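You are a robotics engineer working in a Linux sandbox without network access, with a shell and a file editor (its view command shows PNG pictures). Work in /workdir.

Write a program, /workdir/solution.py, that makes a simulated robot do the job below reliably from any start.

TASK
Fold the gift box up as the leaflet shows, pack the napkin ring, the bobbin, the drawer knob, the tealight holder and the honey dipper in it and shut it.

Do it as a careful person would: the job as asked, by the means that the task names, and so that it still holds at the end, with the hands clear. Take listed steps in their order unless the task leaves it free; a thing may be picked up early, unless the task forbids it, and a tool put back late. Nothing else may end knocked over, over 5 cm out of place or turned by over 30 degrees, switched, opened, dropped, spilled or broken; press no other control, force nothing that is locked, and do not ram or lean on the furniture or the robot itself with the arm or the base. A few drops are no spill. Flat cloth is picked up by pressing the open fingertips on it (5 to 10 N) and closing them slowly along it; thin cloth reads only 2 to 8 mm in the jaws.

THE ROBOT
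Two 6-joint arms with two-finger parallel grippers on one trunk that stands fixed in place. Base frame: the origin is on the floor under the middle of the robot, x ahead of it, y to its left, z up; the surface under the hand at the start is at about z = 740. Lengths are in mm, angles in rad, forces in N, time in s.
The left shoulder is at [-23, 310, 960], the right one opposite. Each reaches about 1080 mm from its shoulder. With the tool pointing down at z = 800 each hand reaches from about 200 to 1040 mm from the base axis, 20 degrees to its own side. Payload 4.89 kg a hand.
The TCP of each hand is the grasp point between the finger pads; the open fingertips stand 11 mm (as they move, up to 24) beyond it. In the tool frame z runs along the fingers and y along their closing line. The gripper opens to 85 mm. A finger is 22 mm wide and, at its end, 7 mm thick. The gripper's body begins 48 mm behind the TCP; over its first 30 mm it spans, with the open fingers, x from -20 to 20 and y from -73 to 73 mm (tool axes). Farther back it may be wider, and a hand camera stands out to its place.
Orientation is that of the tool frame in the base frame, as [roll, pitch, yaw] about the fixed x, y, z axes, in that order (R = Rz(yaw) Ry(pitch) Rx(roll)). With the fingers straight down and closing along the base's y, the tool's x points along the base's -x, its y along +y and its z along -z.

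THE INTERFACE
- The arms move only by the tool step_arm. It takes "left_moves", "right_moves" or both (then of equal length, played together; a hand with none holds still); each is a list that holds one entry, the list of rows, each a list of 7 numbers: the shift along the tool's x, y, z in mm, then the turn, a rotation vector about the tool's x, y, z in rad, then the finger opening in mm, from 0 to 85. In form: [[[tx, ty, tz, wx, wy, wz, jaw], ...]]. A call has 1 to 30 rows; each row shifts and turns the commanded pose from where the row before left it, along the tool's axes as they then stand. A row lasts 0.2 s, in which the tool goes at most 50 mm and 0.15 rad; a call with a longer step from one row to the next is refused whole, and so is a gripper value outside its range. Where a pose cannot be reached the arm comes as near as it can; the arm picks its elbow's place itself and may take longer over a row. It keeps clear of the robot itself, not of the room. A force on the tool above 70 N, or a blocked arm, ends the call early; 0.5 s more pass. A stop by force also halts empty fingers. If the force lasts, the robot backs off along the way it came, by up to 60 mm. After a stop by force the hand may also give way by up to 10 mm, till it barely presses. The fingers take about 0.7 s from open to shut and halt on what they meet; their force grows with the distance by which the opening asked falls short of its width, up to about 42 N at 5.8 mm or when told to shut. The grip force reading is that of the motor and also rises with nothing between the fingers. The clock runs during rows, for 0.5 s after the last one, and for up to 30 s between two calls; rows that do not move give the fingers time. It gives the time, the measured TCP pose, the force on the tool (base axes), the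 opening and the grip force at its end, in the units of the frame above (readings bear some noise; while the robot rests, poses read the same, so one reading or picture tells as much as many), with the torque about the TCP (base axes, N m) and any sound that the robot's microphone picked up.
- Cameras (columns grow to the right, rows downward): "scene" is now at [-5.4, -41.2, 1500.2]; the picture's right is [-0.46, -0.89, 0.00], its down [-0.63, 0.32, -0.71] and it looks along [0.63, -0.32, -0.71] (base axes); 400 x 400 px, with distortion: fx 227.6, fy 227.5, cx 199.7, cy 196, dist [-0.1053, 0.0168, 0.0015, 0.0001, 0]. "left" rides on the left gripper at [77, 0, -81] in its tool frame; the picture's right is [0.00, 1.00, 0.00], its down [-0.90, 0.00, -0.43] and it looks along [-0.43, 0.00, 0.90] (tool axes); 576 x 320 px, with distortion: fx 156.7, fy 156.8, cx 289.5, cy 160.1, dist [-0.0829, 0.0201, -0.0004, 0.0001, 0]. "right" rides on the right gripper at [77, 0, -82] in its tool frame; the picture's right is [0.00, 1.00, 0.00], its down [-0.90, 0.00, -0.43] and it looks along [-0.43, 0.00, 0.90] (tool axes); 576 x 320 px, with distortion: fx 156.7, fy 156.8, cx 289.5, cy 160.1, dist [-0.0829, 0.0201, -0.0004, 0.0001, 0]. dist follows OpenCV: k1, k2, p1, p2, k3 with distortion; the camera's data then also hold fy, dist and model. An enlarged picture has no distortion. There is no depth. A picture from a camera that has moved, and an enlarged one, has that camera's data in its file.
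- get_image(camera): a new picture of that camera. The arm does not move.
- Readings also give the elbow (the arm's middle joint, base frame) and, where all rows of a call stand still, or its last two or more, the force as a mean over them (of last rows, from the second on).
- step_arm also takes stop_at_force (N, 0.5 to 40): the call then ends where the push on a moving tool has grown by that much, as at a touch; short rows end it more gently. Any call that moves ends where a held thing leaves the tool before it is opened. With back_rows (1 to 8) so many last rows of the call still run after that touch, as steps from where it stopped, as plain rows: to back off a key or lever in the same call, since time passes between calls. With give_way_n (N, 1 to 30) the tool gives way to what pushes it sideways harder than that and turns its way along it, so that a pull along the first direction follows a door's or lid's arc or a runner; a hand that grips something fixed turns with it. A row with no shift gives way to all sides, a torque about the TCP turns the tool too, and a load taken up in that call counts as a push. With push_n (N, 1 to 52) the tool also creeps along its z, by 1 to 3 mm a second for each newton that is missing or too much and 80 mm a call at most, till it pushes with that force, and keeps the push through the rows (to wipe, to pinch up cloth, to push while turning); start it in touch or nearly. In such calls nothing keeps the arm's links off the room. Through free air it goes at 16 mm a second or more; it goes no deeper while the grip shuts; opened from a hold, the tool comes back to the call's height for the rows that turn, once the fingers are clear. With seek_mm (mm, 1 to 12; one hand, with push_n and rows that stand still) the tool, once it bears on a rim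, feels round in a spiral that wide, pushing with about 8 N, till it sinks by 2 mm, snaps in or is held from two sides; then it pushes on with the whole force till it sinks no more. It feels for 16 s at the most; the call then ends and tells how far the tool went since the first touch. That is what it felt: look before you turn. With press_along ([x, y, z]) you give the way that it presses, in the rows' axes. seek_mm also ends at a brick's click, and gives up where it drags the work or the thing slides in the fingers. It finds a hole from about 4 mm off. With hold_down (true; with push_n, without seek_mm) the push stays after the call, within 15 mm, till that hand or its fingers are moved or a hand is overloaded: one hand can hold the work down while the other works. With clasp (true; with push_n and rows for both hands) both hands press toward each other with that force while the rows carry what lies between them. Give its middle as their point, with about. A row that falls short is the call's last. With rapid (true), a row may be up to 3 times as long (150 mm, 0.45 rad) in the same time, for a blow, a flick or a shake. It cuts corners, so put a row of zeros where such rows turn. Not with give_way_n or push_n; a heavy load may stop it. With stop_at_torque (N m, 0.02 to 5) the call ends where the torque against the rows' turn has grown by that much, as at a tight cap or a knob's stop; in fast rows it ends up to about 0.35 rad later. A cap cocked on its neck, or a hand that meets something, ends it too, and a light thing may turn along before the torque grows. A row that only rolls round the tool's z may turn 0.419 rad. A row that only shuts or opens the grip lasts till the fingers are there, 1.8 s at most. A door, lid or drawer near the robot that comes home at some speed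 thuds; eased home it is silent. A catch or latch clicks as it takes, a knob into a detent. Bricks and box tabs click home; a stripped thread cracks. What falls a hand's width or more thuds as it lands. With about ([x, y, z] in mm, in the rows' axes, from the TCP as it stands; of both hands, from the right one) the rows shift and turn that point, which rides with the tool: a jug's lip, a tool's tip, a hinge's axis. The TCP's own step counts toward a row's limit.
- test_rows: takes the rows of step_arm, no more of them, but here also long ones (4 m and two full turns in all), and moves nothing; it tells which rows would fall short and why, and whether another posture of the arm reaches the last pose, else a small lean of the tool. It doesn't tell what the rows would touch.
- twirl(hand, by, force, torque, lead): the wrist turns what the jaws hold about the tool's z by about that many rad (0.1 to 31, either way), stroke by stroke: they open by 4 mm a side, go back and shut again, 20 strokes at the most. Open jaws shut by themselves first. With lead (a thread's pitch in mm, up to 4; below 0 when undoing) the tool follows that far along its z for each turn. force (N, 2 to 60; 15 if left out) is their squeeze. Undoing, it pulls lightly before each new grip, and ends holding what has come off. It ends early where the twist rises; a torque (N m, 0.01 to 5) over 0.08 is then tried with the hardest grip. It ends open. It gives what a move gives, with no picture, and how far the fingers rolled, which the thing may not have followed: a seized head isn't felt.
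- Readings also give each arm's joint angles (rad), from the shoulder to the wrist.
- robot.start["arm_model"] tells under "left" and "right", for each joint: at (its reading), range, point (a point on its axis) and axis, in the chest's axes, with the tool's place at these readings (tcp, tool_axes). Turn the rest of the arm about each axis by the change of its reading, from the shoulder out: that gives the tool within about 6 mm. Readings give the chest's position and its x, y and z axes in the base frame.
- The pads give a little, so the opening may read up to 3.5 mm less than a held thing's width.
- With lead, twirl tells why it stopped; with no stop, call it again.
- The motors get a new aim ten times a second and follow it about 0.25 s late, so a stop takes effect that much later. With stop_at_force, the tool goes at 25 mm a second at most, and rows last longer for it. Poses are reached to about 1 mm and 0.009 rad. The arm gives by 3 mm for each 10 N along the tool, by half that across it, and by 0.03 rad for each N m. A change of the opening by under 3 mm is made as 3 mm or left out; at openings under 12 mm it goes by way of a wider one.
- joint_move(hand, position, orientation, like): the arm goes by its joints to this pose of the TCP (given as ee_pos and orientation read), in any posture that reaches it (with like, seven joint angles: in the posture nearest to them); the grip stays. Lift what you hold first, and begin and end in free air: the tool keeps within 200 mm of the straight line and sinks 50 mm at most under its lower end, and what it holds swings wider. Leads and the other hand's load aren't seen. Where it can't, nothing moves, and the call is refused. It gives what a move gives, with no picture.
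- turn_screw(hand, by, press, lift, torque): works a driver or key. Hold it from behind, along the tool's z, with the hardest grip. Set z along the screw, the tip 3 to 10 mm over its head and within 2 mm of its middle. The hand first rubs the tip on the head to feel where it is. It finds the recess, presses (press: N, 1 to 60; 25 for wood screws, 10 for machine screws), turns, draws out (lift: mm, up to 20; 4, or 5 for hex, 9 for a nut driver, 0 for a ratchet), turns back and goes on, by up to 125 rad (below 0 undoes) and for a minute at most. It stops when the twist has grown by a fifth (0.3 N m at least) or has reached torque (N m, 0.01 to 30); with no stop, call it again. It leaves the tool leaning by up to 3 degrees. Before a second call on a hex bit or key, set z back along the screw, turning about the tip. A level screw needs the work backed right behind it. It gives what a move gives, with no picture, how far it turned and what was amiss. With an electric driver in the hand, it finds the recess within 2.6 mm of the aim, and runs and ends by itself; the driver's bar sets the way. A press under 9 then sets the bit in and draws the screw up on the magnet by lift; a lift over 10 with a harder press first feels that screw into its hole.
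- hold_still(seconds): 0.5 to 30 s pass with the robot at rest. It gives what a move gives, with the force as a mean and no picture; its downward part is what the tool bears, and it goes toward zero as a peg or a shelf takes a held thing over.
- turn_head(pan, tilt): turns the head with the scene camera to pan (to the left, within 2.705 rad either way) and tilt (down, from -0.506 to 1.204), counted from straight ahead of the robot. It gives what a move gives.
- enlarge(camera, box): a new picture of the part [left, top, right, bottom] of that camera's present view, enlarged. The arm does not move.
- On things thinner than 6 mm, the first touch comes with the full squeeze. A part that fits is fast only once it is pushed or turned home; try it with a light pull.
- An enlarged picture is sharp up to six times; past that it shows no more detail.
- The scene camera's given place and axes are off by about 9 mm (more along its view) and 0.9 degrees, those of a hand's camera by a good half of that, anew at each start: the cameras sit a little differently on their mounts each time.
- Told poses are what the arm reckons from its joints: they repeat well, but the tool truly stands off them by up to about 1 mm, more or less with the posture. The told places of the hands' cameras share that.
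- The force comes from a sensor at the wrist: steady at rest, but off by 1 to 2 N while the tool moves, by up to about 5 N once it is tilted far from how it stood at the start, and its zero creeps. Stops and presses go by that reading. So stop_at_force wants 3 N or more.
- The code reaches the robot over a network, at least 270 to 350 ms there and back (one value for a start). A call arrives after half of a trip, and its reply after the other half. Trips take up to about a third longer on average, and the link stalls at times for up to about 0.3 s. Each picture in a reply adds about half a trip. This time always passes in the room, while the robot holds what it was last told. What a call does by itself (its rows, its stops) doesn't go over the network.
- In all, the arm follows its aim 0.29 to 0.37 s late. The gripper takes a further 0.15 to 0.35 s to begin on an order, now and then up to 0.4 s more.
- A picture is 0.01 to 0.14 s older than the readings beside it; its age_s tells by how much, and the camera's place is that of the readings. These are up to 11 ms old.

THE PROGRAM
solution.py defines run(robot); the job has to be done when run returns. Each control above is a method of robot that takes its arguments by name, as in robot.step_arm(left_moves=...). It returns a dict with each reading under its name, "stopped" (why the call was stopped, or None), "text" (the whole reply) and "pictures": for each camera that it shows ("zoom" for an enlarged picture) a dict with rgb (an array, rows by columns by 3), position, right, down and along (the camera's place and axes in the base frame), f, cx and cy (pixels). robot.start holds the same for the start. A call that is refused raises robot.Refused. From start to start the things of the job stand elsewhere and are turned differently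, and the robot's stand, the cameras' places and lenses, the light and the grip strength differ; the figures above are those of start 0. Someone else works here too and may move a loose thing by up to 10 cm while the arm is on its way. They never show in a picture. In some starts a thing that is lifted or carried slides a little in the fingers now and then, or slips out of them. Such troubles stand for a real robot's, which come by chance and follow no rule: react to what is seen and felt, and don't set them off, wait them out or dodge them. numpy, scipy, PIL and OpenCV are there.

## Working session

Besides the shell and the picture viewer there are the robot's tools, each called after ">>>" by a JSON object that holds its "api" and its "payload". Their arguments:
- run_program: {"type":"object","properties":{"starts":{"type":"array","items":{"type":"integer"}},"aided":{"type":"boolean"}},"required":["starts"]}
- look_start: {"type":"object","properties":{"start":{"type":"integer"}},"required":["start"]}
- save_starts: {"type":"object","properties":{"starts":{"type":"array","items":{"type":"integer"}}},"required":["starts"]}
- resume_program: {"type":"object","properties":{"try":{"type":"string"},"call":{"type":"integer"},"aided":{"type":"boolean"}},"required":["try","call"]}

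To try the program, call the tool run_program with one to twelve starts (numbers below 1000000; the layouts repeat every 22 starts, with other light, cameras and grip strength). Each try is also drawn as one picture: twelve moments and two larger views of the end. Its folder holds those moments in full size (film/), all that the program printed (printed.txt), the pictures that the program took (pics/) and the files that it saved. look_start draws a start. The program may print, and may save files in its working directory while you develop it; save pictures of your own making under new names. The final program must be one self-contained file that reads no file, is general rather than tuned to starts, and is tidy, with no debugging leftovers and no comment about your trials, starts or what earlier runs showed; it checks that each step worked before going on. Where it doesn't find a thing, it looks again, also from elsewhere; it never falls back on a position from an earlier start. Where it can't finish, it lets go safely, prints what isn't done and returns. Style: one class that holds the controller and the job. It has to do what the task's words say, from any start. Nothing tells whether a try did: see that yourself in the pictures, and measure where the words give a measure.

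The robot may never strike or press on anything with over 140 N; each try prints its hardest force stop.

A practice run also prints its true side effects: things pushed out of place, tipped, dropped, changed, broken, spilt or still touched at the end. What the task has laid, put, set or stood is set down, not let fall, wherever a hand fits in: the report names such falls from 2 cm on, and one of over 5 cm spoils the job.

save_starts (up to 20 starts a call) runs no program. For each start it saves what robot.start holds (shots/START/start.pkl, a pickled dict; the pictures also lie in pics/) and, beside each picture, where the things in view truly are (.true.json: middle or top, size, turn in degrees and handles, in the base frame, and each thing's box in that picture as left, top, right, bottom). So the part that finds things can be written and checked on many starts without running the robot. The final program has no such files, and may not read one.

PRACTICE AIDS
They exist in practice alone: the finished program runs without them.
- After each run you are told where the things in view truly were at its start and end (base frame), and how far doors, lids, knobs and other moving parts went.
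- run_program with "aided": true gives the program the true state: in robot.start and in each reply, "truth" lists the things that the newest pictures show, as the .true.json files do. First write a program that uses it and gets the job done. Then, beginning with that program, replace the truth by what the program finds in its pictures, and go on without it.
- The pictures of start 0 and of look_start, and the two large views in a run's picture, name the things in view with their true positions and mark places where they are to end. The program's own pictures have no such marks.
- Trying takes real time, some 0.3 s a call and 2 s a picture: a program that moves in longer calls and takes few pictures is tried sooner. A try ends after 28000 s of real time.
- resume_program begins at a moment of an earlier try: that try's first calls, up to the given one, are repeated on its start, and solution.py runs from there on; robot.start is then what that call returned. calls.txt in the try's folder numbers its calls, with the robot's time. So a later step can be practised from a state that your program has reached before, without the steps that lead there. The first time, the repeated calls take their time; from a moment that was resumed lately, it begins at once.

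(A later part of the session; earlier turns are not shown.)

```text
truly, at the start (base frame, mm): gift box middle [740.0, 289.0, 741.0], turned 36.0 degrees; napkin ring middle [1092.0, 231.0, 751.0], turned -107.0 degrees; gift box inside top [739.0, 291.0, 743.0], turned 36.0 degrees; bobbin middle [831.0, 19.0, 752.0], turned -10.0 degrees; drawer knob middle [944.0, 337.0, 752.0], turned 116.0 degrees; tealight holder middle [1019.0, 141.0, 751.0], turned -37.0 degrees; honey dipper middle [892.0, 152.0, 753.0], turned 145.0 degrees; gift box lid middle [596.0, 489.0, 741.0], turned to 0.0 degrees (shut 90.0, open 0.0); gift box back wall middle [666.0, 392.0, 741.0], turned to -0.0 degrees (shut 90.0, open 0.0); gift box right lid wing middle [684.0, 557.0, 741.0], turned to 0.0 degrees (shut 90.0, open 0.0); gift box right back ear middle [764.0, 461.0, 741.0], turned to 0.0 degrees (shut 90.0, open 0.0); gift box left lid wing middle [504.0, 427.0, 741.0], turned to 0.0 degrees (shut 90.0, open 0.0); gift box lid flap middle [528.0, 583.0, 741.0], turned to 0.0 degrees (shut 90.0, open 0.0); gift box left back ear middle [569.0, 321.0, 741.0], turned to 0.0 degrees (shut 90.0, open 0.0); gift box right side middle [837.0, 360.0, 741.0], turned to 0.0 degrees (shut 90.0, open 0.0); gift box left side middle [642.0, 219.0, 741.0], turned to 0.0 degrees (shut 90.0, open 0.0)
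truly, at the end (base frame, mm): gift box middle [616.0, 250.0, 741.0], turned 42.0 degrees; napkin ring middle [647.0, 298.0, 754.0], turned -19.0 degrees; gift box inside top [614.0, 251.0, 743.0], turned 42.0 degrees; bobbin middle [690.0, 142.0, 752.0], turned -38.0 degrees; drawer knob middle [944.0, 337.0, 752.0], turned 116.0 degrees; tealight holder middle [574.0, 230.0, 754.0], turned -115.0 degrees; honey dipper middle [570.0, 299.0, 754.0], turned 42.0 degrees; gift box lid flap middle [409.0, 477.0, 882.0], turned to 67.5 degrees (shut 90.0, open 0.0); gift box right lid wing middle [534.0, 472.0, 832.0], turned to 97.4 degrees (shut 90.0, open 0.0); gift box lid middle [463.0, 417.0, 815.0], turned to -1.1 degrees (shut 90.0, open 0.0); gift box left lid wing middle [401.0, 352.0, 832.0], turned to 98.0 degrees (shut 90.0, open 0.0)
truly, parts that move: gift box lid turns from 90 (shut) to 0 (open) degrees: 0 at the start, -1.6 to 9.1 on the way, -1.1 at the end; gift box back wall turns from 90 (shut) to 0 (open) degrees: -0 at the start, -0 to 31.9 on the way, 31.1 at the end; gift box right lid wing turns from 90 (shut) to 0 (open) degrees: 0 at the start, 0 to 172 on the way, 97.4 at the end; gift box right back ear turns from 90 (shut) to 0 (open) degrees: 0 at the start, -78.9 to 157.7 on the way, 83.3 at the end; gift box left lid wing turns from 90 (shut) to 0 (open) degrees: 0 at the start, 0 to 172 on the way, 98 at the end; gift box lid flap turns from 90 (shut) to 0 (open) degrees: 0 at the start, 0 to 131.4 on the way, 67.5 at the end; gift box left back ear turns from 90 (shut) to 0 (open) degrees: 0 at the start, -73.3 to 163 on the way, 84.5 at the end; gift box right side turns from 90 (shut) to 0 (open) degrees: 0 at the start, 0 to 161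 on the way, 89 at the end
Trying again: the honey dipper slipped out of the fingers.
Trying again: not all the things are to be seen.
Trying again: not all the things are to be seen.
Trying again: not all the things are to be seen.
Trying again: not all the things are to be seen.
Trying again: not all the things are to be seen.
Trying again: not all the things are to be seen.
Trying again: not all the things are to be seen.
Not done: bobbin; drawer knob; shut

start 500024: the program ran to its end; ended at 1022 s after 418 calls; force stops 0; side effects: honey dipper was let fall 5 cm into its place; picture: runs/090_start500024/film.png
truly, at the start (base frame, mm): gift box middle [687.0, 411.0, 741.0], turned 38.0 degrees; napkin ring middle [1005.0, 265.0, 751.0], turned -43.0 degrees; gift box inside top [686.0, 412.0, 743.0], turned 38.0 degrees; bobbin middle [922.0, 261.0, 752.0], turned -74.0 degrees; drawer knob middle [920.0, 74.0, 752.0], turned -161.0 degrees; tealight holder middle [815.0, 15.0, 751.0], turned -86.0 degrees; honey dipper middle [1084.0, 185.0, 751.0], turned 48.0 degrees; gift box back wall middle [610.0, 510.0, 741.0], turned to -0.0 degrees (shut 90.0, open 0.0); gift box left side middle [591.0, 337.0, 741.0], turned to 0.0 degrees (shut 90.0, open 0.0); gift box left back ear middle [515.0, 437.0, 741.0], turned to 0.0 degrees (shut 90.0, open 0.0); gift box right side middle [783.0, 484.0, 741.0], turned to 0.0 degrees (shut 90.0, open 0.0); gift box right back ear middle [706.0, 583.0, 741.0], turned to 0.0 degrees (shut 90.0, open 0.0); gift box front wall middle [764.0, 311.0, 741.0], turned to -0.0 degrees (shut 90.0, open 0.0); box leaflet middle [882.0, 600.0, 873.0], turned -50.0 degrees; gift box lid middle [537.0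, 606.0, 741.0], turned to 0.0 degrees (shut 90.0, open 0.0); gift box wall top middle [780.0, 289.0, 741.0], turned to 0.0 degrees (shut 90.0, open 0.0)
truly, at the end (base frame, mm): gift box middle [604.0, 257.0, 741.0], turned 47.0 degrees; napkin ring middle [1005.0, 265.0, 751.0], turned -43.0 degrees; gift box inside top [603.0, 259.0, 743.0], turned 47.0 degrees; bobbin middle [922.0, 261.0, 752.0], turned -74.0 degrees; drawer knob middle [920.0, 74.0, 752.0], turned -161.0 degrees; tealight holder middle [815.0, 15.0, 751.0], turned -86.0 degrees; honey dipper middle [712.0, 250.0, 782.0], turned 32.0 degrees; gift box lid flap middle [383.0, 465.0, 889.0], turned to 67.5 degrees (shut 90.0, open 0.0); gift box right lid wing middle [507.0, 471.0, 836.0], turned to 97.1 degrees (shut 90.0, open 0.0); gift box lid middle [441.0, 411.0, 819.0], turned to -1.5 degrees (shut 90.0, open 0.0); gift box left lid wing middle [385.0, 341.0, 836.0], turned to 98.0 degrees (shut 90.0, open 0.0); gift box right back ear middle [578.0, 378.0, 766.0], turned to 84.0 degrees (shut 90.0, open 0.0)
truly, parts that move: gift box back wall turns from 90 (shut) to 0 (open) degrees: -0 at the start, -0 to 34.6 on the way, 33.2 at the end; gift box left side turns from 90 (shut) to 0 (open) degrees: 0 at the start, 0 to 159.8 on the way, 89.1 at the end; gift box left back ear turns from 90 (shut) to 0 (open) degrees: 0 at the start, -75.4 to 160.6 on the way, 84 at the end; gift box right side turns from 90 (shut) to 0 (open) degrees: 0 at the start, 0 to 161.1 on the way, 89.2 at the end; gift box right back ear turns from 90 (shut) to 0 (open) degrees: 0 at the start, -78.9 to 160.6 on the way, 84 at the end; gift box front wall turns from 90 (shut) to 0 (open) degrees: -0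 at the start, -0 to 92.7 on the way, 89.4 at the end; gift box lid turns from 90 (shut) to 0 (open) degrees: 0 at the start, -2.7 to 12.6 on the way, -1.5 at the end; gift box wall top turns from 90 (shut) to 0 (open) degrees: 0 at the start, 0 to 97.8 on the way, 89.9 at the end
Trying again: not all the things are to be seen.
Trying again: not all the things are to be seen.
Trying again: not all the things are to be seen.
Trying again: not all the things are to be seen.
Trying again: not all the things are to be seen.
Trying again: not all the things are to be seen.
Trying again: not all the things are to be seen.
Not done: honey dipper; tealight holder; napkin ring; bobbin; drawer knob; shut

start 500025: the program ran to its end; ended at 940 s after 369 calls; force stops 0; side effects: honey dipper was let fall 5 cm into its place; picture: runs/090_start500025/film.png
truly, at the start (base frame, mm): gift box middle [656.0, -215.0, 742.0], turned -4.0 degrees; napkin ring middle [686.0, -600.0, 751.0], turned -24.0 degrees; gift box inside top [656.0, -213.0, 743.0], turned -4.0 degrees; bobbin middle [755.0, -498.0, 752.0], turned 56.0 degrees; drawer knob middle [551.0, -522.0, 752.0], turned -133.0 degrees; tealight holder middle [901.0, -409.0, 751.0], turned -116.0 degrees; honey dipper middle [863.0, -489.0, 751.0], turned 11.0 degrees; gift box left back ear middle [543.0, -82.0, 742.0], turned to -0.0 degrees (shut 90.0, open 0.0); gift box left lid wing middle [561.0, 41.0, 741.0], turned to 0.0 degrees (shut 90.0, open 0.0); gift box back wall middle [664.0, -89.0, 742.0], turned to -0.1 degrees (shut 90.0, open 0.0); gift box lid middle [671.0, 31.0, 741.0], turned to 0.1 degrees (shut 90.0, open 0.0); gift box left front ear middle [527.0,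 -334.0, 742.0], turned to -0.0 degrees (shut 90.0, open 0.0); gift box left side middle [535.0, -207.0, 742.0], turned to -0.0 degrees (shut 90.0, open 0.0); gift box inner wall middle [644.0, -394.0, 742.0], turned to 0.0 degrees (shut 90.0, open 0.0); gift box wall top middle [646.0, -367.0, 742.0], turned to 0.0 degrees (shut 90.0, open 0.0); gift box front wall middle [648.0, -340.0, 742.0], turned to -0.0 degrees (shut 90.0, open 0.0)
truly, at the end (base frame, mm): gift box middle [568.0, -123.0, 741.0], turned -3.0 degrees; napkin ring middle [609.0, -113.0, 754.0], turned -99.0 degrees; gift box inside top [568.0, -121.0, 743.0], turned -3.0 degrees; bobbin middle [534.0, -166.0, 755.0], turned 144.0 degrees; drawer knob middle [601.0, -165.0, 755.0], turned -61.0 degrees; tealight holder middle [538.0, -106.0, 754.0], turned -39.0 degrees; honey dipper middle [571.0, -53.0, 754.0], turned -4.0 degrees; vane middle [545.0, 483.0, 768.0], turned -90.0 degrees; vane middle [601.0, 483.0, 768.0], turned -90.0 degrees; vane hub middle [570.0, 655.0, 749.0], turned -90.0 degrees; vane middle [657.0, 483.0, 768.0], turned -90.0 degrees
truly, parts that move: gift box left back ear turns from 90 (shut) to 0 (open) degrees: -0 at the start, -75.6 to 157.9 on the way, 89.4 at the end; gift box left lid wing turns from 90 (shut) to 0 (open) degrees: 0 at the start, 0 to 172 on the way, 97.9 at the end; gift box back wall turns from 90 (shut) to 0 (open) degrees: -0.1 at the start, -0.1 to 90.5 on the way, 87.4 at the end; gift box lid turns from 90 (shut) to 0 (open) degrees: 0.1 at the start, -2.2 to 93 on the way, 93 at the end; gift box left front ear turns from 90 (shut) to 0 (open) degrees: -0 at the start, -75.7 to 143.4 on the way, 89.6 at the end; gift box left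 side turns from 90 (shut) to 0 (open) degrees: -0 at the start, -0 to 159.9 on the way, 89.5 at the end; gift box inner wall turns from 90 (shut) to 0 (open) degrees: 0 at the start, 0 to 112.2 on the way, 87.3 at the end; gift box wall top turns from 90 (shut) to 0 (open) degrees: 0 at the start, 0 to 97.8 on the way, 91.8 at the end
Trying again: the honey dipper slipped out of the fingers.
Trying again: the napkin ring slipped out of the fingers.
The box is folded, packed and shut.

start 500026: the program ran to its end; ended at 1238 s after 523 calls; force stops 0; side effects: none; picture: runs/090_start500026/film.png
truly, at the start (base frame, mm): gift box middle [576.0, 468.0, 742.0], turned 68.0 degrees; napkin ring middle [876.0, 293.0, 751.0], turned 143.0 degrees; gift box inside top [575.0, 468.0, 743.0], turned 68.0 degrees; bobbin middle [999.0, 379.0, 752.0], turned 4.0 degrees; drawer knob middle [972.0, 251.0, 752.0], turned -117.0 degrees; tealight holder middle [923.0, 178.0, 751.0], turned -179.0 degrees; honey dipper middle [822.0, 80.0, 751.0], turned 81.0 degrees; gift box back wall middle [460.0, 515.0, 742.0], turned to -0.1 degrees (shut 90.0, open 0.0); gift box left back ear middle [415.0, 404.0, 742.0], turned to -0.0 degrees (shut 90.0, open 0.0); gift box left side middle [531.0, 356.0, 742.0], turned to -0.0 degrees (shut 90.0, open 0.0); gift box right back ear middle [506.0, 627.0, 742.0], turned to -0.0 degrees (shut 90.0, open 0.0); gift box lid middle [348.0, 561.0, 741.0], turned to 0.1 degrees (shut 90.0, open 0.0); gift box right side middle [622.0, 579.0, 742.0], turned to -0.0 degrees (shut 90.0, open 0.0); gift box left lid wing middle [303.0, 459.0, 741.0], turned to 0.0 degrees (shut 90.0, open 0.0); gift box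 front wall middle [693.0, 420.0, 742.0], turned to -0.0 degrees (shut 90.0, open 0.0); gift box right lid wing middle [387.0, 665.0, 741.0], turned to 0.0 degrees (shut 90.0, open 0.0)
truly, at the end (base frame, mm): gift box middle [644.0, 293.0, 741.0], turned 42.0 degrees; napkin ring middle [602.0, 301.0, 764.0], turned 161.0 degrees; gift box inside top [643.0, 295.0, 743.0], turned 42.0 degrees; bobbin middle [652.0, 239.0, 755.0], turned -36.0 degrees; drawer knob middle [697.0, 288.0, 755.0], turned -135.0 degrees; tealight holder middle [613.0, 267.0, 755.0], turned -112.0 degrees; honey dipper middle [601.0, 335.0, 754.0], turned 42.0 degrees; gift box lid flap middle [439.0, 518.0, 888.0], turned to 65.1 degrees (shut 90.0, open 0.0); gift box left lid wing middle [431.0, 394.0, 834.0], turned to 95.8 degrees (shut 90.0, open 0.0); gift box right lid wing middle [563.0, 515.0, 834.0], turned to 97.4 degrees (shut 90.0, open 0.0); gift box lid middle [492.0, 460.0, 817.0], turned to 2.8 degrees (shut 90.0, open 0.0); gift box back wall middle [561.0, 384.0, 753.0], turned to 29.4 degrees (shut 90.0, open 0.0)
truly, parts that move: gift box back wall turns from 90 (shut) to 0 (open) degrees: -0.1 at the start, -0.1 to 33.3 on the way, 29.4 at the end; gift box left back ear turns from 90 (shut) to 0 (open) degrees: -0 at the start, -74.6 to 159.2 on the way, 83.2 at the end; gift box left side turns from 90 (shut) to 0 (open) degrees: -0 at the start, -0 to 159.6 on the way, 89.1 at the end; gift box right back ear turns from 90 (shut) to 0 (open) degrees: -0 at the start, -78.9 to 159.1 on the way, 83.2 at the end; gift box lid turns from 90 (shut) to 0 (open) degrees: 0.1 at the start, -2.4 to 16.7 on the way, 2.8 at the end; gift box right side turns from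 90 (shut) to 0 (open) degrees: -0 at the start, -0 to 161 on the way, 89.1 at the end; gift box left lid wing turns from 90 (shut) to 0 (open) degrees: 0 at the start, 0 to 170.8 on the way, 95.8 at the end; gift box front wall turns from 90 (shut) to 0 (open) degrees: -0 at the start, -0 to 91.9 on the way, 89.4 at the end
Trying again: the napkin ring slipped out of the fingers.
Trying again: the tealight holder slipped out of the fingers.
Trying again: not all the things are to be seen.
Trying again: not all the things are to be seen.
Trying again: not all the things are to be seen.
Trying again: not all the things are to be seen.
Trying again: not all the things are to be seen.
Trying again: not all the things are to be seen.
Trying again: not all the things are to be seen.
Not done: shut

start 500027: the program ran to its end; ended at 1115 s after 470 calls; force stops 0; side effects: bobbin was dropped, not set down; bobbin was let fall 5 cm into its place; drawer knob was let fall 3 cm into its place; picture: runs/090_start500027/film.png
truly, at the start (base frame, mm): gift box middle [638.0, 350.0, 741.0], turned 70.0 degrees; napkin ring middle [820.0, 63.0, 751.0], turned -53.0 degrees; gift box inside top [636.0, 350.0, 743.0], turned 70.0 degrees; bobbin middle [1044.0, 350.0, 752.0], turned -20.0 degrees; drawer knob middle [915.0, 237.0, 752.0], turned -138.0 degrees; tealight holder middle [900.0, 130.0, 751.0], turned -2.0 degrees; honey dipper middle [934.0, 364.0, 751.0], turned -155.0 degrees; gift box right back ear middle [562.0, 506.0, 741.0], turned to 0.0 degrees (shut 90.0, open 0.0); gift box back wall middle [520.0, 393.0, 741.0], turned to -0.0 degrees (shut 90.0, open 0.0); gift box right lid wing middle [442.0, 539.0, 741.0],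 turned to 0.0 degrees (shut 90.0, open 0.0); gift box lid middle [407.0, 434.0, 741.0], turned to 0.0 degrees (shut 90.0, open 0.0); gift box right side middle [679.0, 463.0, 741.0], turned to 0.0 degrees (shut 90.0, open 0.0); gift box left back ear middle [479.0, 279.0, 741.0], turned to 0.0 degrees (shut 90.0, open 0.0); gift box left lid wing middle [366.0, 331.0, 741.0], turned to 0.0 degrees (shut 90.0, open 0.0); gift box lid flap middle [298.0, 474.0, 741.0], turned to 0.0 degrees (shut 90.0, open 0.0); gift box left side middle [597.0, 236.0, 741.0], turned to 0.0 degrees (shut 90.0, open 0.0)
truly, at the end (base frame, mm): gift box middle [607.0, 256.0, 741.0], turned 45.0 degrees; napkin ring middle [628.0, 293.0, 754.0], turned 6.0 degrees; gift box inside top [605.0, 257.0, 743.0], turned 45.0 degrees; bobbin middle [618.0, 205.0, 755.0], turned -78.0 degrees; drawer knob middle [734.0, 246.0, 804.0], turned -101.0 degrees; tealight holder middle [570.0, 229.0, 754.0], turned -18.0 degrees; honey dipper middle [561.0, 303.0, 754.0], turned -136.0 degrees; gift box lid flap middle [392.0, 473.0, 884.0], turned to 66.8 degrees (shut 90.0, open 0.0); gift box right lid wing middle [516.0, 475.0, 831.0], turned to 97.5 degrees (shut 90.0, open 0.0); gift box lid middle [447.0, 417.0, 813.0], turned to 6.1 degrees (shut 90.0, open 0.0); gift box left lid wing middle [388.0, 349.0, 831.0], turned to 96.4 degrees (shut 90.0, open 0.0); gift box right back ear middle [585.0, 378.0, 766.0], turned to 82.2 degrees (shut 90.0, open 0.0)
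truly, parts that move: gift box right back ear turns from 90 (shut) to 0 (open) degrees: 0 at the start, -78.9 to 160.1 on the way, 82.2 at the end; gift box back wall turns from 90 (shut) to 0 (open) degrees: -0 at the start, -0.1 to 81.7 on the way, 25.8 at the end; gift box right lid wing turns from 90 (shut) to 0 (open) degrees: 0 at the start, 0 to 172 on the way, 97.5 at the end; gift box lid turns from 90 (shut) to 0 (open) degrees: 0 at the start, -0.9 to 79.2 on the way, 6.1 at the end; gift box right side turns from 90 (shut) to 0 (open) degrees: 0 at the start, 0 to 161.1 on the way, 89.1 at the end; gift box left back ear turns from 90 (shut) to 0 (open) degrees: 0 at the start, -74.3 to 161.6 on the way, 86.3 at the end; gift box left lid wing turns from 90 (shut) to 0 (open) degrees: 0 at the start, 0 to 172 on the way, 96.4 at the end; gift box lid flap turns from 90 (shut) to 0 (open) degrees: 0 at the start, 0 to 130.9 on the way, 66.8 at the end
Trying again: the bobbin slipped out of the fingers.
Trying again: not all the things are to be seen.
Trying again: not all the things are to be seen.
Trying again: not all the things are to be seen.
Trying again: not all the things are to be seen.
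Trying again: not all the things are to be seen.
Trying again: not all the things are to be seen.
Trying again: not all the things are to be seen.
Not done: drawer knob; shut

start 500028: the program ran to its end; ended at 1162 s after 485 calls; force stops 0; side effects: bobbin was dropped, not set down; honey dipper was dropped, not set down; bobbin was let fall 8 cm into its place; honey dipper was let fall 8 cm into its place; picture: runs/090_start500028/film.png
truly, at the start (base frame, mm): gift box middle [692.0, 354.0, 741.0], turned 82.0 degrees; napkin ring middle [913.0, 176.0, 751.0], turned -137.0 degrees; gift box inside top [691.0, 354.0, 743.0], turned 82.0 degrees; bobbin middle [1064.0, 129.0, 752.0], turned 169.0 degrees; drawer knob middle [1000.0, 214.0, 752.0], turned -65.0 degrees; tealight holder middle [770.0, 136.0, 751.0], turned -68.0 degrees; honey dipper middle [847.0, 30.0, 751.0], turned 84.0 degrees; gift box back wall middle [568.0, 371.0, 741.0], turned to -0.0 degrees (shut 90.0, open 0.0); gift box right back ear middle [585.0, 491.0, 741.0], turned to 0.0 degrees (shut 90.0, open 0.0); gift box lid middle [448.0, 388.0, 741.0], turned to 0.0 degrees (shut 90.0, open 0.0); gift box right lid wing middle [460.0, 498.0, 741.0], turned to 0.0 degrees (shut 90.0, open 0.0); gift box right side middle [709.0, 474.0, 741.0], turned to 0.0 degrees (shut 90.0, open 0.0); gift box left back ear middle [552.0, 252.0, 741.0], turned to 0.0 degrees (shut 90.0, open 0.0); gift box left lid wing middle [430.0, 279.0, 741.0], turned to 0.0 degrees (shut 90.0, open 0.0); gift box left side middle [676.0, 235.0, 741.0], turned to 0.0 degrees (shut 90.0, open 0.0); gift box lid flap middle [334.0, 404.0, 741.0], turned to 0.0 degrees (shut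 90.0, open 0.0)
truly, at the end (base frame, mm): gift box middle [611.0, 250.0, 741.0], turned 46.0 degrees; napkin ring middle [637.0, 285.0, 754.0], turned -151.0 degrees; gift box inside top [610.0, 251.0, 743.0], turned 46.0 degrees; bobbin middle [718.0, 179.0, 757.0], turned -134.0 degrees; drawer knob middle [1000.0, 214.0, 752.0], turned -65.0 degrees; tealight holder middle [577.0, 239.0, 754.0], turned -113.0 degrees; honey dipper middle [564.0, 295.0, 754.0], turned 45.0 degrees; gift box lid flap middle [409.0, 449.0, 910.0], turned to 67.2 degrees (shut 90.0, open 0.0); gift box right lid wing middle [527.0, 458.0, 846.0], turned to 97.2 degrees (shut 90.0, open 0.0); gift box lid middle [457.0, 401.0, 830.0], turned to 6.0 degrees (shut 90.0, open 0.0); gift box left lid wing middle [401.0, 330.0, 846.0], turned to 97.2 degrees (shut 90.0, open 0.0)
truly, parts that move: gift box back wall turns from 90 (shut) to 0 (open) degrees: -0 at the start, -0 to 33.7 on the way, 33.7 at the end; gift box right back ear turns from 90 (shut) to 0 (open) degrees: 0 at the start, -78.9 to 160.9 on the way, 83.9 at the end; gift box lid turns from 90 (shut) to 0 (open) degrees: 0 at the start, -2.1 to 19.7 on the way, 6 at the end; gift box right lid wing turns from 90 (shut) to 0 (open) degrees: 0 at the start, 0 to 172 on the way, 97.2 at the end; gift box right side turns from 90 (shut) to 0 (open) degrees: 0 at the start, 0 to 161.1 on the way, 89 at the end; gift box left back ear turns from 90 (shut) to 0 (open) degrees: 0 at the start, -76.1 to 156.7 on the way, 83.8 at the end; gift box left lid wing turns from 90 (shut) to 0 (open) degrees: 0 at the start, 0 to 172 on the way, 97.2 at the end; gift box left side turns from 90 (shut) to 0 (open) degrees: 0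 at the start, 0 to 160.1 on the way, 89 at the end
Trying again: the box is not where it was.
Trying again: the honey dipper slipped out of the fingers.
Trying again: the bobbin slipped out of the fingers.
Trying again: no hand can take the bobbin to its place.
Trying again: no hand can take the bobbin to its place.
Trying again: no hand can take the bobbin to its place.
Trying again: no hand can take the bobbin to its place.
Trying again: not all the things are to be seen.
Trying again: no hand can take the bobbin to its place.
Not done: bobbin; drawer knob; shut

start 500029: the program ran to its end; ended at 1043 s after 429 calls; force stops 0; side effects: none; picture: runs/090_start500029/film.png
truly, at the start (base frame, mm): gift box middle [781.0, 449.0, 741.0], turned 50.0 degrees; napkin ring middle [1017.0, 197.0, 751.0], turned 178.0 degrees; gift box inside top [779.0, 450.0, 743.0], turned 50.0 degrees; bobbin middle [850.0, 183.0, 752.0], turned -176.0 degrees; drawer knob middle [933.0, 96.0, 752.0], turned -35.0 degrees; tealight holder middle [929.0, 225.0, 751.0], turned 41.0 degrees; honey dipper middle [732.0, 158.0, 751.0], turned -172.0 degrees; gift box left lid wing middle [518.0, 524.0, 741.0], turned to 0.0 degrees (shut 90.0, open 0.0); gift box left back ear middle [607.0, 437.0, 741.0], turned to 0.0 degrees (shut 90.0, open 0.0); gift box lid middle [592.0, 607.0, 741.0], turned to 0.0 degrees (shut 90.0, open 0.0); gift box back wall middle [684.0, 530.0, 741.0], turned to -0.0 degrees (shut 90.0, open 0.0); gift box lid flap middle [503.0, 681.0, 741.0], turned to 0.0 degrees (shut 90.0, open 0.0); gift box left side middle [703.0, 356.0, 741.0], turned to 0.0 degrees (shut 90.0, open 0.0); gift box right lid wing middle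 [660.0, 694.0, 741.0], turned to 0.0 degrees (shut 90.0, open 0.0); gift box right back ear middle [762.0, 622.0, 741.0], turned to 0.0 degrees (shut 90.0, open 0.0)
truly, at the end (base frame, mm): gift box middle [595.0, 267.0, 741.0], turned 44.0 degrees; napkin ring middle [621.0, 302.0, 754.0], turned 134.0 degrees; gift box inside top [594.0, 269.0, 743.0], turned 44.0 degrees; tealight holder middle [554.0, 237.0, 754.0], turned 85.0 degrees; honey dipper middle [551.0, 316.0, 754.0], turned -135.0 degrees; gift box right back ear middle [577.0, 386.0, 766.0], turned to 89.5 degrees (shut 90.0, open 0.0); gift box back wall middle [524.0, 340.0, 766.0], turned to 88.9 degrees (shut 90.0, open 0.0)
truly, parts that move: gift box left lid wing turns from 90 (shut) to 0 (open) degrees: 0 at the start, 0 to 171.5 on the way, 96.8 at the end; gift box left back ear turns from 90 (shut) to 0 (open) degrees: 0 at the start, -73.5 to 160.5 on the way, 89.5 at the end; gift box lid turns from 90 (shut) to 0 (open) degrees: 0 at the start, -1.8 to 93 on the way, 93 at the end; gift box back wall turns from 90 (shut) to 0 (open) degrees: -0 at the start, -0 to 90.5 on the way, 88.9 at the end; gift box lid flap turns from 90 (shut) to 0 (open) degrees: 0 at the start, 0 to 132.1 on the way, 87 at the end; gift box left side turns from 90 (shut) to 0 (open) degrees: 0 at the start, 0 to 159.2 on the way, 90 at the end; gift box right lid wing turns from 90 (shut) to 0 (open) degrees: 0 at the start, 0 to 172 on the way, 96.7 at the end; gift box right back ear turns from 90 (shut) to 0 (open) degrees: 0 at the start, -78.7 to 156.8 on the way, 89.5 at the end
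Trying again: the box is not where it was.
Trying again: the napkin ring slipped out of the fingers.
Trying again: the drawer knob slipped out of the fingers.
The box is folded, packed and shut.

start 500030: the program ran to its end; ended at 1047 s after 440 calls; force stops 0; side effects: tealight holder was dropped, not set down; tealight holder was let fall 7 cm into its place; picture: runs/090_start500030/film.png
truly, at the start (base frame, mm): gift box middle [633.0, 432.0, 741.0], turned 60.0 degrees; napkin ring middle [1027.0, 235.0, 751.0], turned -63.0 degrees; gift box inside top [632.0, 433.0, 743.0], turned 60.0 degrees; bobbin middle [885.0, 328.0, 752.0], turned -61.0 degrees; drawer knob middle [873.0, 232.0, 752.0], turned -9.0 degrees; tealight holder middle [970.0, 123.0, 751.0], turned -143.0 degrees; honey dipper middle [828.0, 108.0, 751.0], turned -54.0 degrees; gift box right back ear middle [585.0, 599.0, 741.0], turned to 0.0 degrees (shut 90.0, open 0.0); gift box back wall middle [524.0, 495.0, 741.0], turned to -0.0 degrees (shut 90.0, open 0.0); gift box right side middle [693.0, 537.0, 741.0], turned to 0.0 degrees (shut 90.0, open 0.0); gift box right lid wing middle [472.0, 653.0, 741.0], turned to 0.0 degrees (shut 90.0, open 0.0); gift box lid middle [420.0, 555.0, 741.0], turned to 0.0 degrees (shut 90.0, open 0.0); gift box left back ear middle [465.0, 390.0, 741.0], turned to 0.0 degrees (shut 90.0, open 0.0); gift box left side middle [573.0, 328.0, 741.0], turned to 0.0 degrees (shut 90.0, open 0.0); gift box left lid wing middle [362.0, 461.0, 741.0], turned to 0.0 degrees (shut 90.0, open 0.0); gift box right front ear middle [804.0, 473.0, 741.0], turned to -0.0 degrees (shut 90.0, open 0.0)
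truly, at the end (base frame, mm): gift box middle [606.0, 256.0, 741.0], turned 43.0 degrees; napkin ring middle [1027.0, 235.0, 751.0], turned -63.0 degrees; gift box inside top [605.0, 257.0, 743.0], turned 43.0 degrees; bobbin middle [905.0, 316.0, 752.0], turned -61.0 degrees; drawer knob middle [873.0, 232.0, 752.0], turned -9.0 degrees; tealight holder middle [584.0, 322.0, 763.0], turned -116.0 degrees; honey dipper middle [579.0, 275.0, 752.0], turned 35.0 degrees; gift box lid flap middle [393.0, 480.0, 880.0], turned to 67.8 degrees (shut 90.0, open 0.0); gift box right lid wing middle [519.0, 478.0, 831.0], turned to 97.1 degrees (shut 90.0, open 0.0); gift box lid middle [450.0, 420.0, 813.0], turned to -2.0 degrees (shut 90.0, open 0.0); gift box left lid wing middle [389.0, 354.0, 831.0], turned to 97.8 degrees (shut 90.0, open 0.0); gift box right back ear middle [587.0, 376.0, 765.0], turned to 84.9 degrees (shut 90.0, open 0.0)
truly, parts that move: gift box right back ear turns from 90 (shut) to 0 (open) degrees: 0 at the start, -78.9 to 158.7 on the way, 84.9 at the end; gift box back wall turns from 90 (shut) to 0 (open) degrees: -0 at the start, -0 to 89.3 on the way, 31.1 at the end; gift box right side turns from 90 (shut) to 0 (open) degrees: 0 at the start, 0 to 161.1 on the way, 89.9 at the end; gift box right lid wing turns from 90 (shut) to 0 (open) degrees: 0 at the start, 0 to 172 on the way, 97.1 at the end; gift box lid turns from 90 (shut) to 0 (open) degrees: 0 at the start, -2 to 10.2 on the way, -2 at the end; gift box left back ear turns from 90 (shut) to 0 (open) degrees: 0 at the start, -76.1 to 159.5 on the way, 83.3 at the end; gift box left side turns from 90 (shut) to 0 (open) degrees: 0 at the start, 0 to 160.1 on the way,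 89 at the end; gift box left lid wing turns from 90 (shut) to 0 (open) degrees: 0 at the start, 0 to 172 on the way, 97.8 at the end
Trying again: not all the things are to be seen.
Trying again: not all the things are to be seen.
Trying again: not all the things are to be seen.
Trying again: not all the things are to be seen.
Trying again: not all the things are to be seen.
Trying again: not all the things are to be seen.
Trying again: not all the things are to be seen.
Not done: tealight holder; napkin ring; bobbin; drawer knob; shut

start 500031: the program ran to its end; ended at 994 s after 425 calls; force stops 0; side effects: bobbin was dropped, not set down; tealight holder was dropped, not set down; bobbin was let fall 8 cm into its place; tealight holder was let fall 6 cm into its place; picture: runs/090_start500031/film.png
truly, at the start (base frame, mm): gift box middle [572.0, -210.0, 741.0], turned 2.0 degrees; napkin ring middle [588.0, -507.0, 751.0], turned -19.0 degrees; gift box inside top [572.0, -209.0, 743.0], turned 2.0 degrees; bobbin middle [582.0, -607.0, 752.0], turned -6.0 degrees; drawer knob middle [480.0, -469.0, 752.0], turned -159.0 degrees; tealight holder middle [787.0, -407.0, 751.0], turned -83.0 degrees; honey dipper middle [879.0, -551.0, 751.0], turned -16.0 degrees; gift box back wall middle [567.0, -85.0, 741.0], turned to -0.0 degrees (shut 90.0, open 0.0); gift box left back ear middle [447.0, -90.0, 741.0], turned to 0.0 degrees (shut 90.0, open 0.0); gift box lid middle [563.0, 36.0, 741.0], turned to 0.0 degrees (shut 90.0, open 0.0); gift box right back ear middle [688.0, -80.0, 741.0], turned to 0.0 degrees (shut 90.0, open 0.0); gift box left lid wing middle [452.0, 35.0, 741.0], turned to 0.0 degrees (shut 90.0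, open 0.0); gift box left side middle [452.0, -215.0, 741.0], turned to 0.0 degrees (shut 90.0, open 0.0); gift box right lid wing middle [673.0, 43.0, 741.0], turned to 0.0 degrees (shut 90.0, open 0.0); gift box right side middle [693.0, -206.0, 741.0], turned to 0.0 degrees (shut 90.0, open 0.0); gift box lid flap middle [558.0, 152.0, 741.0], turned to 0.0 degrees (shut 90.0, open 0.0)
truly, at the end (base frame, mm): gift box middle [512.0, -154.0, 741.0], turned -2.0 degrees; napkin ring middle [553.0, -144.0, 754.0], turned -36.0 degrees; gift box inside top [512.0, -152.0, 743.0], turned -2.0 degrees; bobbin middle [500.0, -283.0, 752.0], turned 60.0 degrees; drawer knob middle [480.0, -469.0, 752.0], turned -159.0 degrees; tealight holder middle [469.0, -139.0, 754.0], turned -97.0 degrees; honey dipper middle [510.0, -86.0, 754.0], turned -1.0 degrees; vane middle [495.0, 483.0, 768.0], turned -90.0 degrees; vane middle [551.0, 483.0, 768.0], turned -90.0 degrees; vane hub middle [520.0, 655.0, 749.0], turned -90.0 degrees; vane middle [607.0, 483.0, 768.0], turned -90.0 degrees; candle middle [653.0, 625.0, 776.0], turned -90.0 degrees
truly, parts that move: gift box back wall turns from 90 (shut) to 0 (open) degrees: -0 at the start, -0 to 34.9 on the way, 34.8 at the end; gift box left back ear turns from 90 (shut) to 0 (open) degrees: 0 at the start, -74.6 to 157.2 on the way, 84.4 at the end; gift box lid turns from 90 (shut) to 0 (open) degrees: 0 at the start, -1.9 to 4.1 on the way, -1 at the end; gift box right back ear turns from 90 (shut) to 0 (open) degrees: 0 at the start, -78.6 to 159 on the way, 84.4 at the end; gift box left lid wing turns from 90 (shut) to 0 (open) degrees: 0 at the start, 0 to 172 on the way, 98 at the end; gift box left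 side turns from 90 (shut) to 0 (open) degrees: 0 at the start, 0 to 159.6 on the way, 89.3 at the end; gift box right lid wing turns from 90 (shut) to 0 (open) degrees: 0 at the start, 0 to 172 on the way, 97.3 at the end; gift box right side turns from 90 (shut) to 0 (open) degrees: 0 at the start, 0 to 160.8 on the way, 89.3 at the end
Trying again: the tealight holder slipped out of the fingers.
Trying again: the bobbin slipped out of the fingers.
Trying again: not all the things are to be seen.
Trying again: no hand can take the bobbin to its place.
Trying again: not all the things are to be seen.
Trying again: no hand can take the bobbin to its place.
Trying again: not all the things are to be seen.
Trying again: no hand can take the bobbin to its place.
Not done: bobbin; drawer knob; shut
```

```bash
cd /workdir/runs; for r in 090_start500020 090_start500022; do echo "#### $r"; grep -nE "PRINT|^== |   ! " $r/log.txt | grep -v "click, click" | cut -c1-190; done
```

```text
#### 090_start500020
1:PRINT faults {'right back ear': True} {'tealight holder'} {'napkin ring': 0.7, 'honey dipper': 0.8}
2:== survey  #0 t=0 cpu=0
6:== right side  #22 t=34 cpu=6
38:== left side  #77 t=165 cpu=9
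49:== right front ear  #89 t=206 cpu=11
59:== left front ear  #100 t=240 cpu=13
69:== right back ear  #111 t=277 cpu=16
72:PRINT SHOVED [ 64.2 -15.3   0. ] blind
74:PRINT Trying again: something is in a hand's way.
79:== right back ear  #124 t=309 cpu=19
98:== left back ear  #152 t=377 cpu=21
108:== front wall  #163 t=411 cpu=23
136:== back wall  #193 t=501 cpu=25
148:== right lid wing  #207 t=539 cpu=27
161:== lid flap  #226 t=588 cpu=30
175:== left lid wing  #243 t=632 cpu=33
184:== back wall  #258 t=675 cpu=36
196:== honey dipper  #271 t=710 cpu=38
199:PRINT DROPPED honey dipper 0.8 [  3.9 -14.6 108.8]
203:PRINT found honey dipper [14.5 20.5 13. ] [-2.7 -0.5  1. ] tilt 144
204:PRINT Trying again: the honey dipper slipped out of the fingers.
206:== honey dipper  #288 t=740 cpu=40
212:== tealight holder  #299 t=765 cpu=41
213:PRINT LOST tealight holder [ -7.5 -32.7   0. ]
220:== napkin ring  #313 t=794 cpu=44
223:PRINT DROPPED napkin ring 0.7 [ 61.1 -99.4 108.8]
233:PRINT found napkin ring [-20.  811.7  13. ] [-57.5 912.2 -49. ] tilt 1
234:PRINT Trying again: the napkin ring slipped out of the fingers.
236:== napkin ring  #340 t=846 cpu=48
243:PRINT found napkin ring [-22.7 817.5  13. ] [-57.5 918.2 -49. ] tilt 1
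250:== bobbin  #360 t=892 cpu=51
258:== drawer knob  #372 t=920 cpu=53
265:== shut  #384 t=950 cpu=55
272:   ! 981.7 stopped in row 4 (left hand): the held thing left the tool; the commanded pose is now the measured one
276:   ! 993.0 stopped in row 2 (left hand): the held thing left the tool; the commanded pose is now the measured one
287:PRINT Trying again: the flap does not go in behind the front wall.
291:== shut  #422 t=1038 cpu=56
303:PRINT Trying again: no hand can take the drawer knob to its place.
309:PRINT Trying again: the box is not where it was.
313:== shut  #461 t=1140 cpu=64
325:PRINT Trying again: not all the things are to be seen.
331:PRINT Trying again: the box is not where it was.
335:== shut  #496 t=1208 cpu=72
347:PRINT found honey dipper [-10.   58.3  13. ] [-10.5  11.5   1. ] tilt 144
351:PRINT found drawer knob [   0.4 -194.4   13. ] [-0.6 -0.6  1. ] tilt 0
355:PRINT found drawer knob [   2.3 -194.    13. ] [ 0.  -0.3  1. ] tilt 0
360:PRINT Trying again: no hand can take the drawer knob to its place.
364:== shut  #539 t=1306 cpu=86
375:PRINT found honey dipper [-9.4 59.  13. ] [-9.8 11.3  1. ] tilt 144
379:PRINT found drawer knob [  -1.7 -189.5   13. ] [-0.5 -0.3  1. ] tilt 0
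383:PRINT found drawer knob [  -0.5 -191.2   13. ] [-1.2 -0.3  1. ] tilt 0
388:PRINT Trying again: no hand can take the drawer knob to its place.
389:PRINT Not done: shut
390:== end  #583 t=1407 cpu=104
#### 090_start500022
1:PRINT faults {'right back ear': True} {'tealight holder'} {'bobbin': 0.7, 'napkin ring': 0.5}
2:== survey  #0 t=0 cpu=0
6:== right side  #22 t=38 cpu=6
36:== left side  #74 t=158 cpu=9
47:== right front ear  #86 t=203 cpu=11
58:== left front ear  #99 t=242 cpu=12
67:== right back ear  #110 t=277 cpu=15
70:PRINT SHOVED [41.  19.5  0. ] blind
73:   ! 309.1 stopped in row 19 (left hand): the force on the tool passed its limit at 78 N (the readings are from after the stop); the commanded pose is now the measured one
74:PRINT Trying again: a hand ran into something.
77:== right back ear  #126 t=316 cpu=17
92:== left back ear  #146 t=366 cpu=18
102:== front wall  #157 t=401 cpu=19
129:== back wall  #187 t=489 cpu=21
135:   ! 507.8 right hand out of reach, approached as far as the arm can: row 4 (row 4: the arm would meet the robot's body; short by 7.0 mm and 0.0 rad)
142:== right lid wing  #202 t=528 cpu=23
156:== lid flap  #220 t=575 cpu=25
171:== left lid wing  #237 t=618 cpu=26
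181:== back wall  #251 t=660 cpu=28
194:== honey dipper  #264 t=698 cpu=31
201:== tealight holder  #276 t=727 cpu=32
202:PRINT LOST tealight holder [ 42.6 -24.    0. ]
211:== napkin ring  #290 t=757 cpu=34
214:PRINT DROPPED napkin ring 0.5 [  55.2 -168.5  108.8]
218:PRINT found napkin ring [  55.8 -169.    13. ] [-0.4 -1.9  2. ] tilt 0
219:PRINT Trying again: the napkin ring slipped out of the fingers.
221:== napkin ring  #306 t=784 cpu=36
225:PRINT found napkin ring [  55.5 -169.8   13. ] [ 0.  -2.3  2. ] tilt 0
231:== bobbin  #322 t=817 cpu=38
234:   ! 832.5 heard: thud
235:PRINT DROPPED bobbin 0.7 [  29.3 -150.3  111.2]
240:PRINT found bobbin [  25.5 -152.5   13. ] [ 1.2 -1.8  1. ] tilt 0
241:PRINT Trying again: the bobbin slipped out of the fingers.
243:== bobbin  #338 t=844 cpu=41
247:PRINT found bobbin [  25.8 -150.4   13. ] [ 0.1 -0.6  1. ] tilt 0
253:== drawer knob  #354 t=875 cpu=43
261:== shut  #368 t=905 cpu=45
275:PRINT The box is folded, packed and shut.
276:== end  #390 t=956 cpu=46
```

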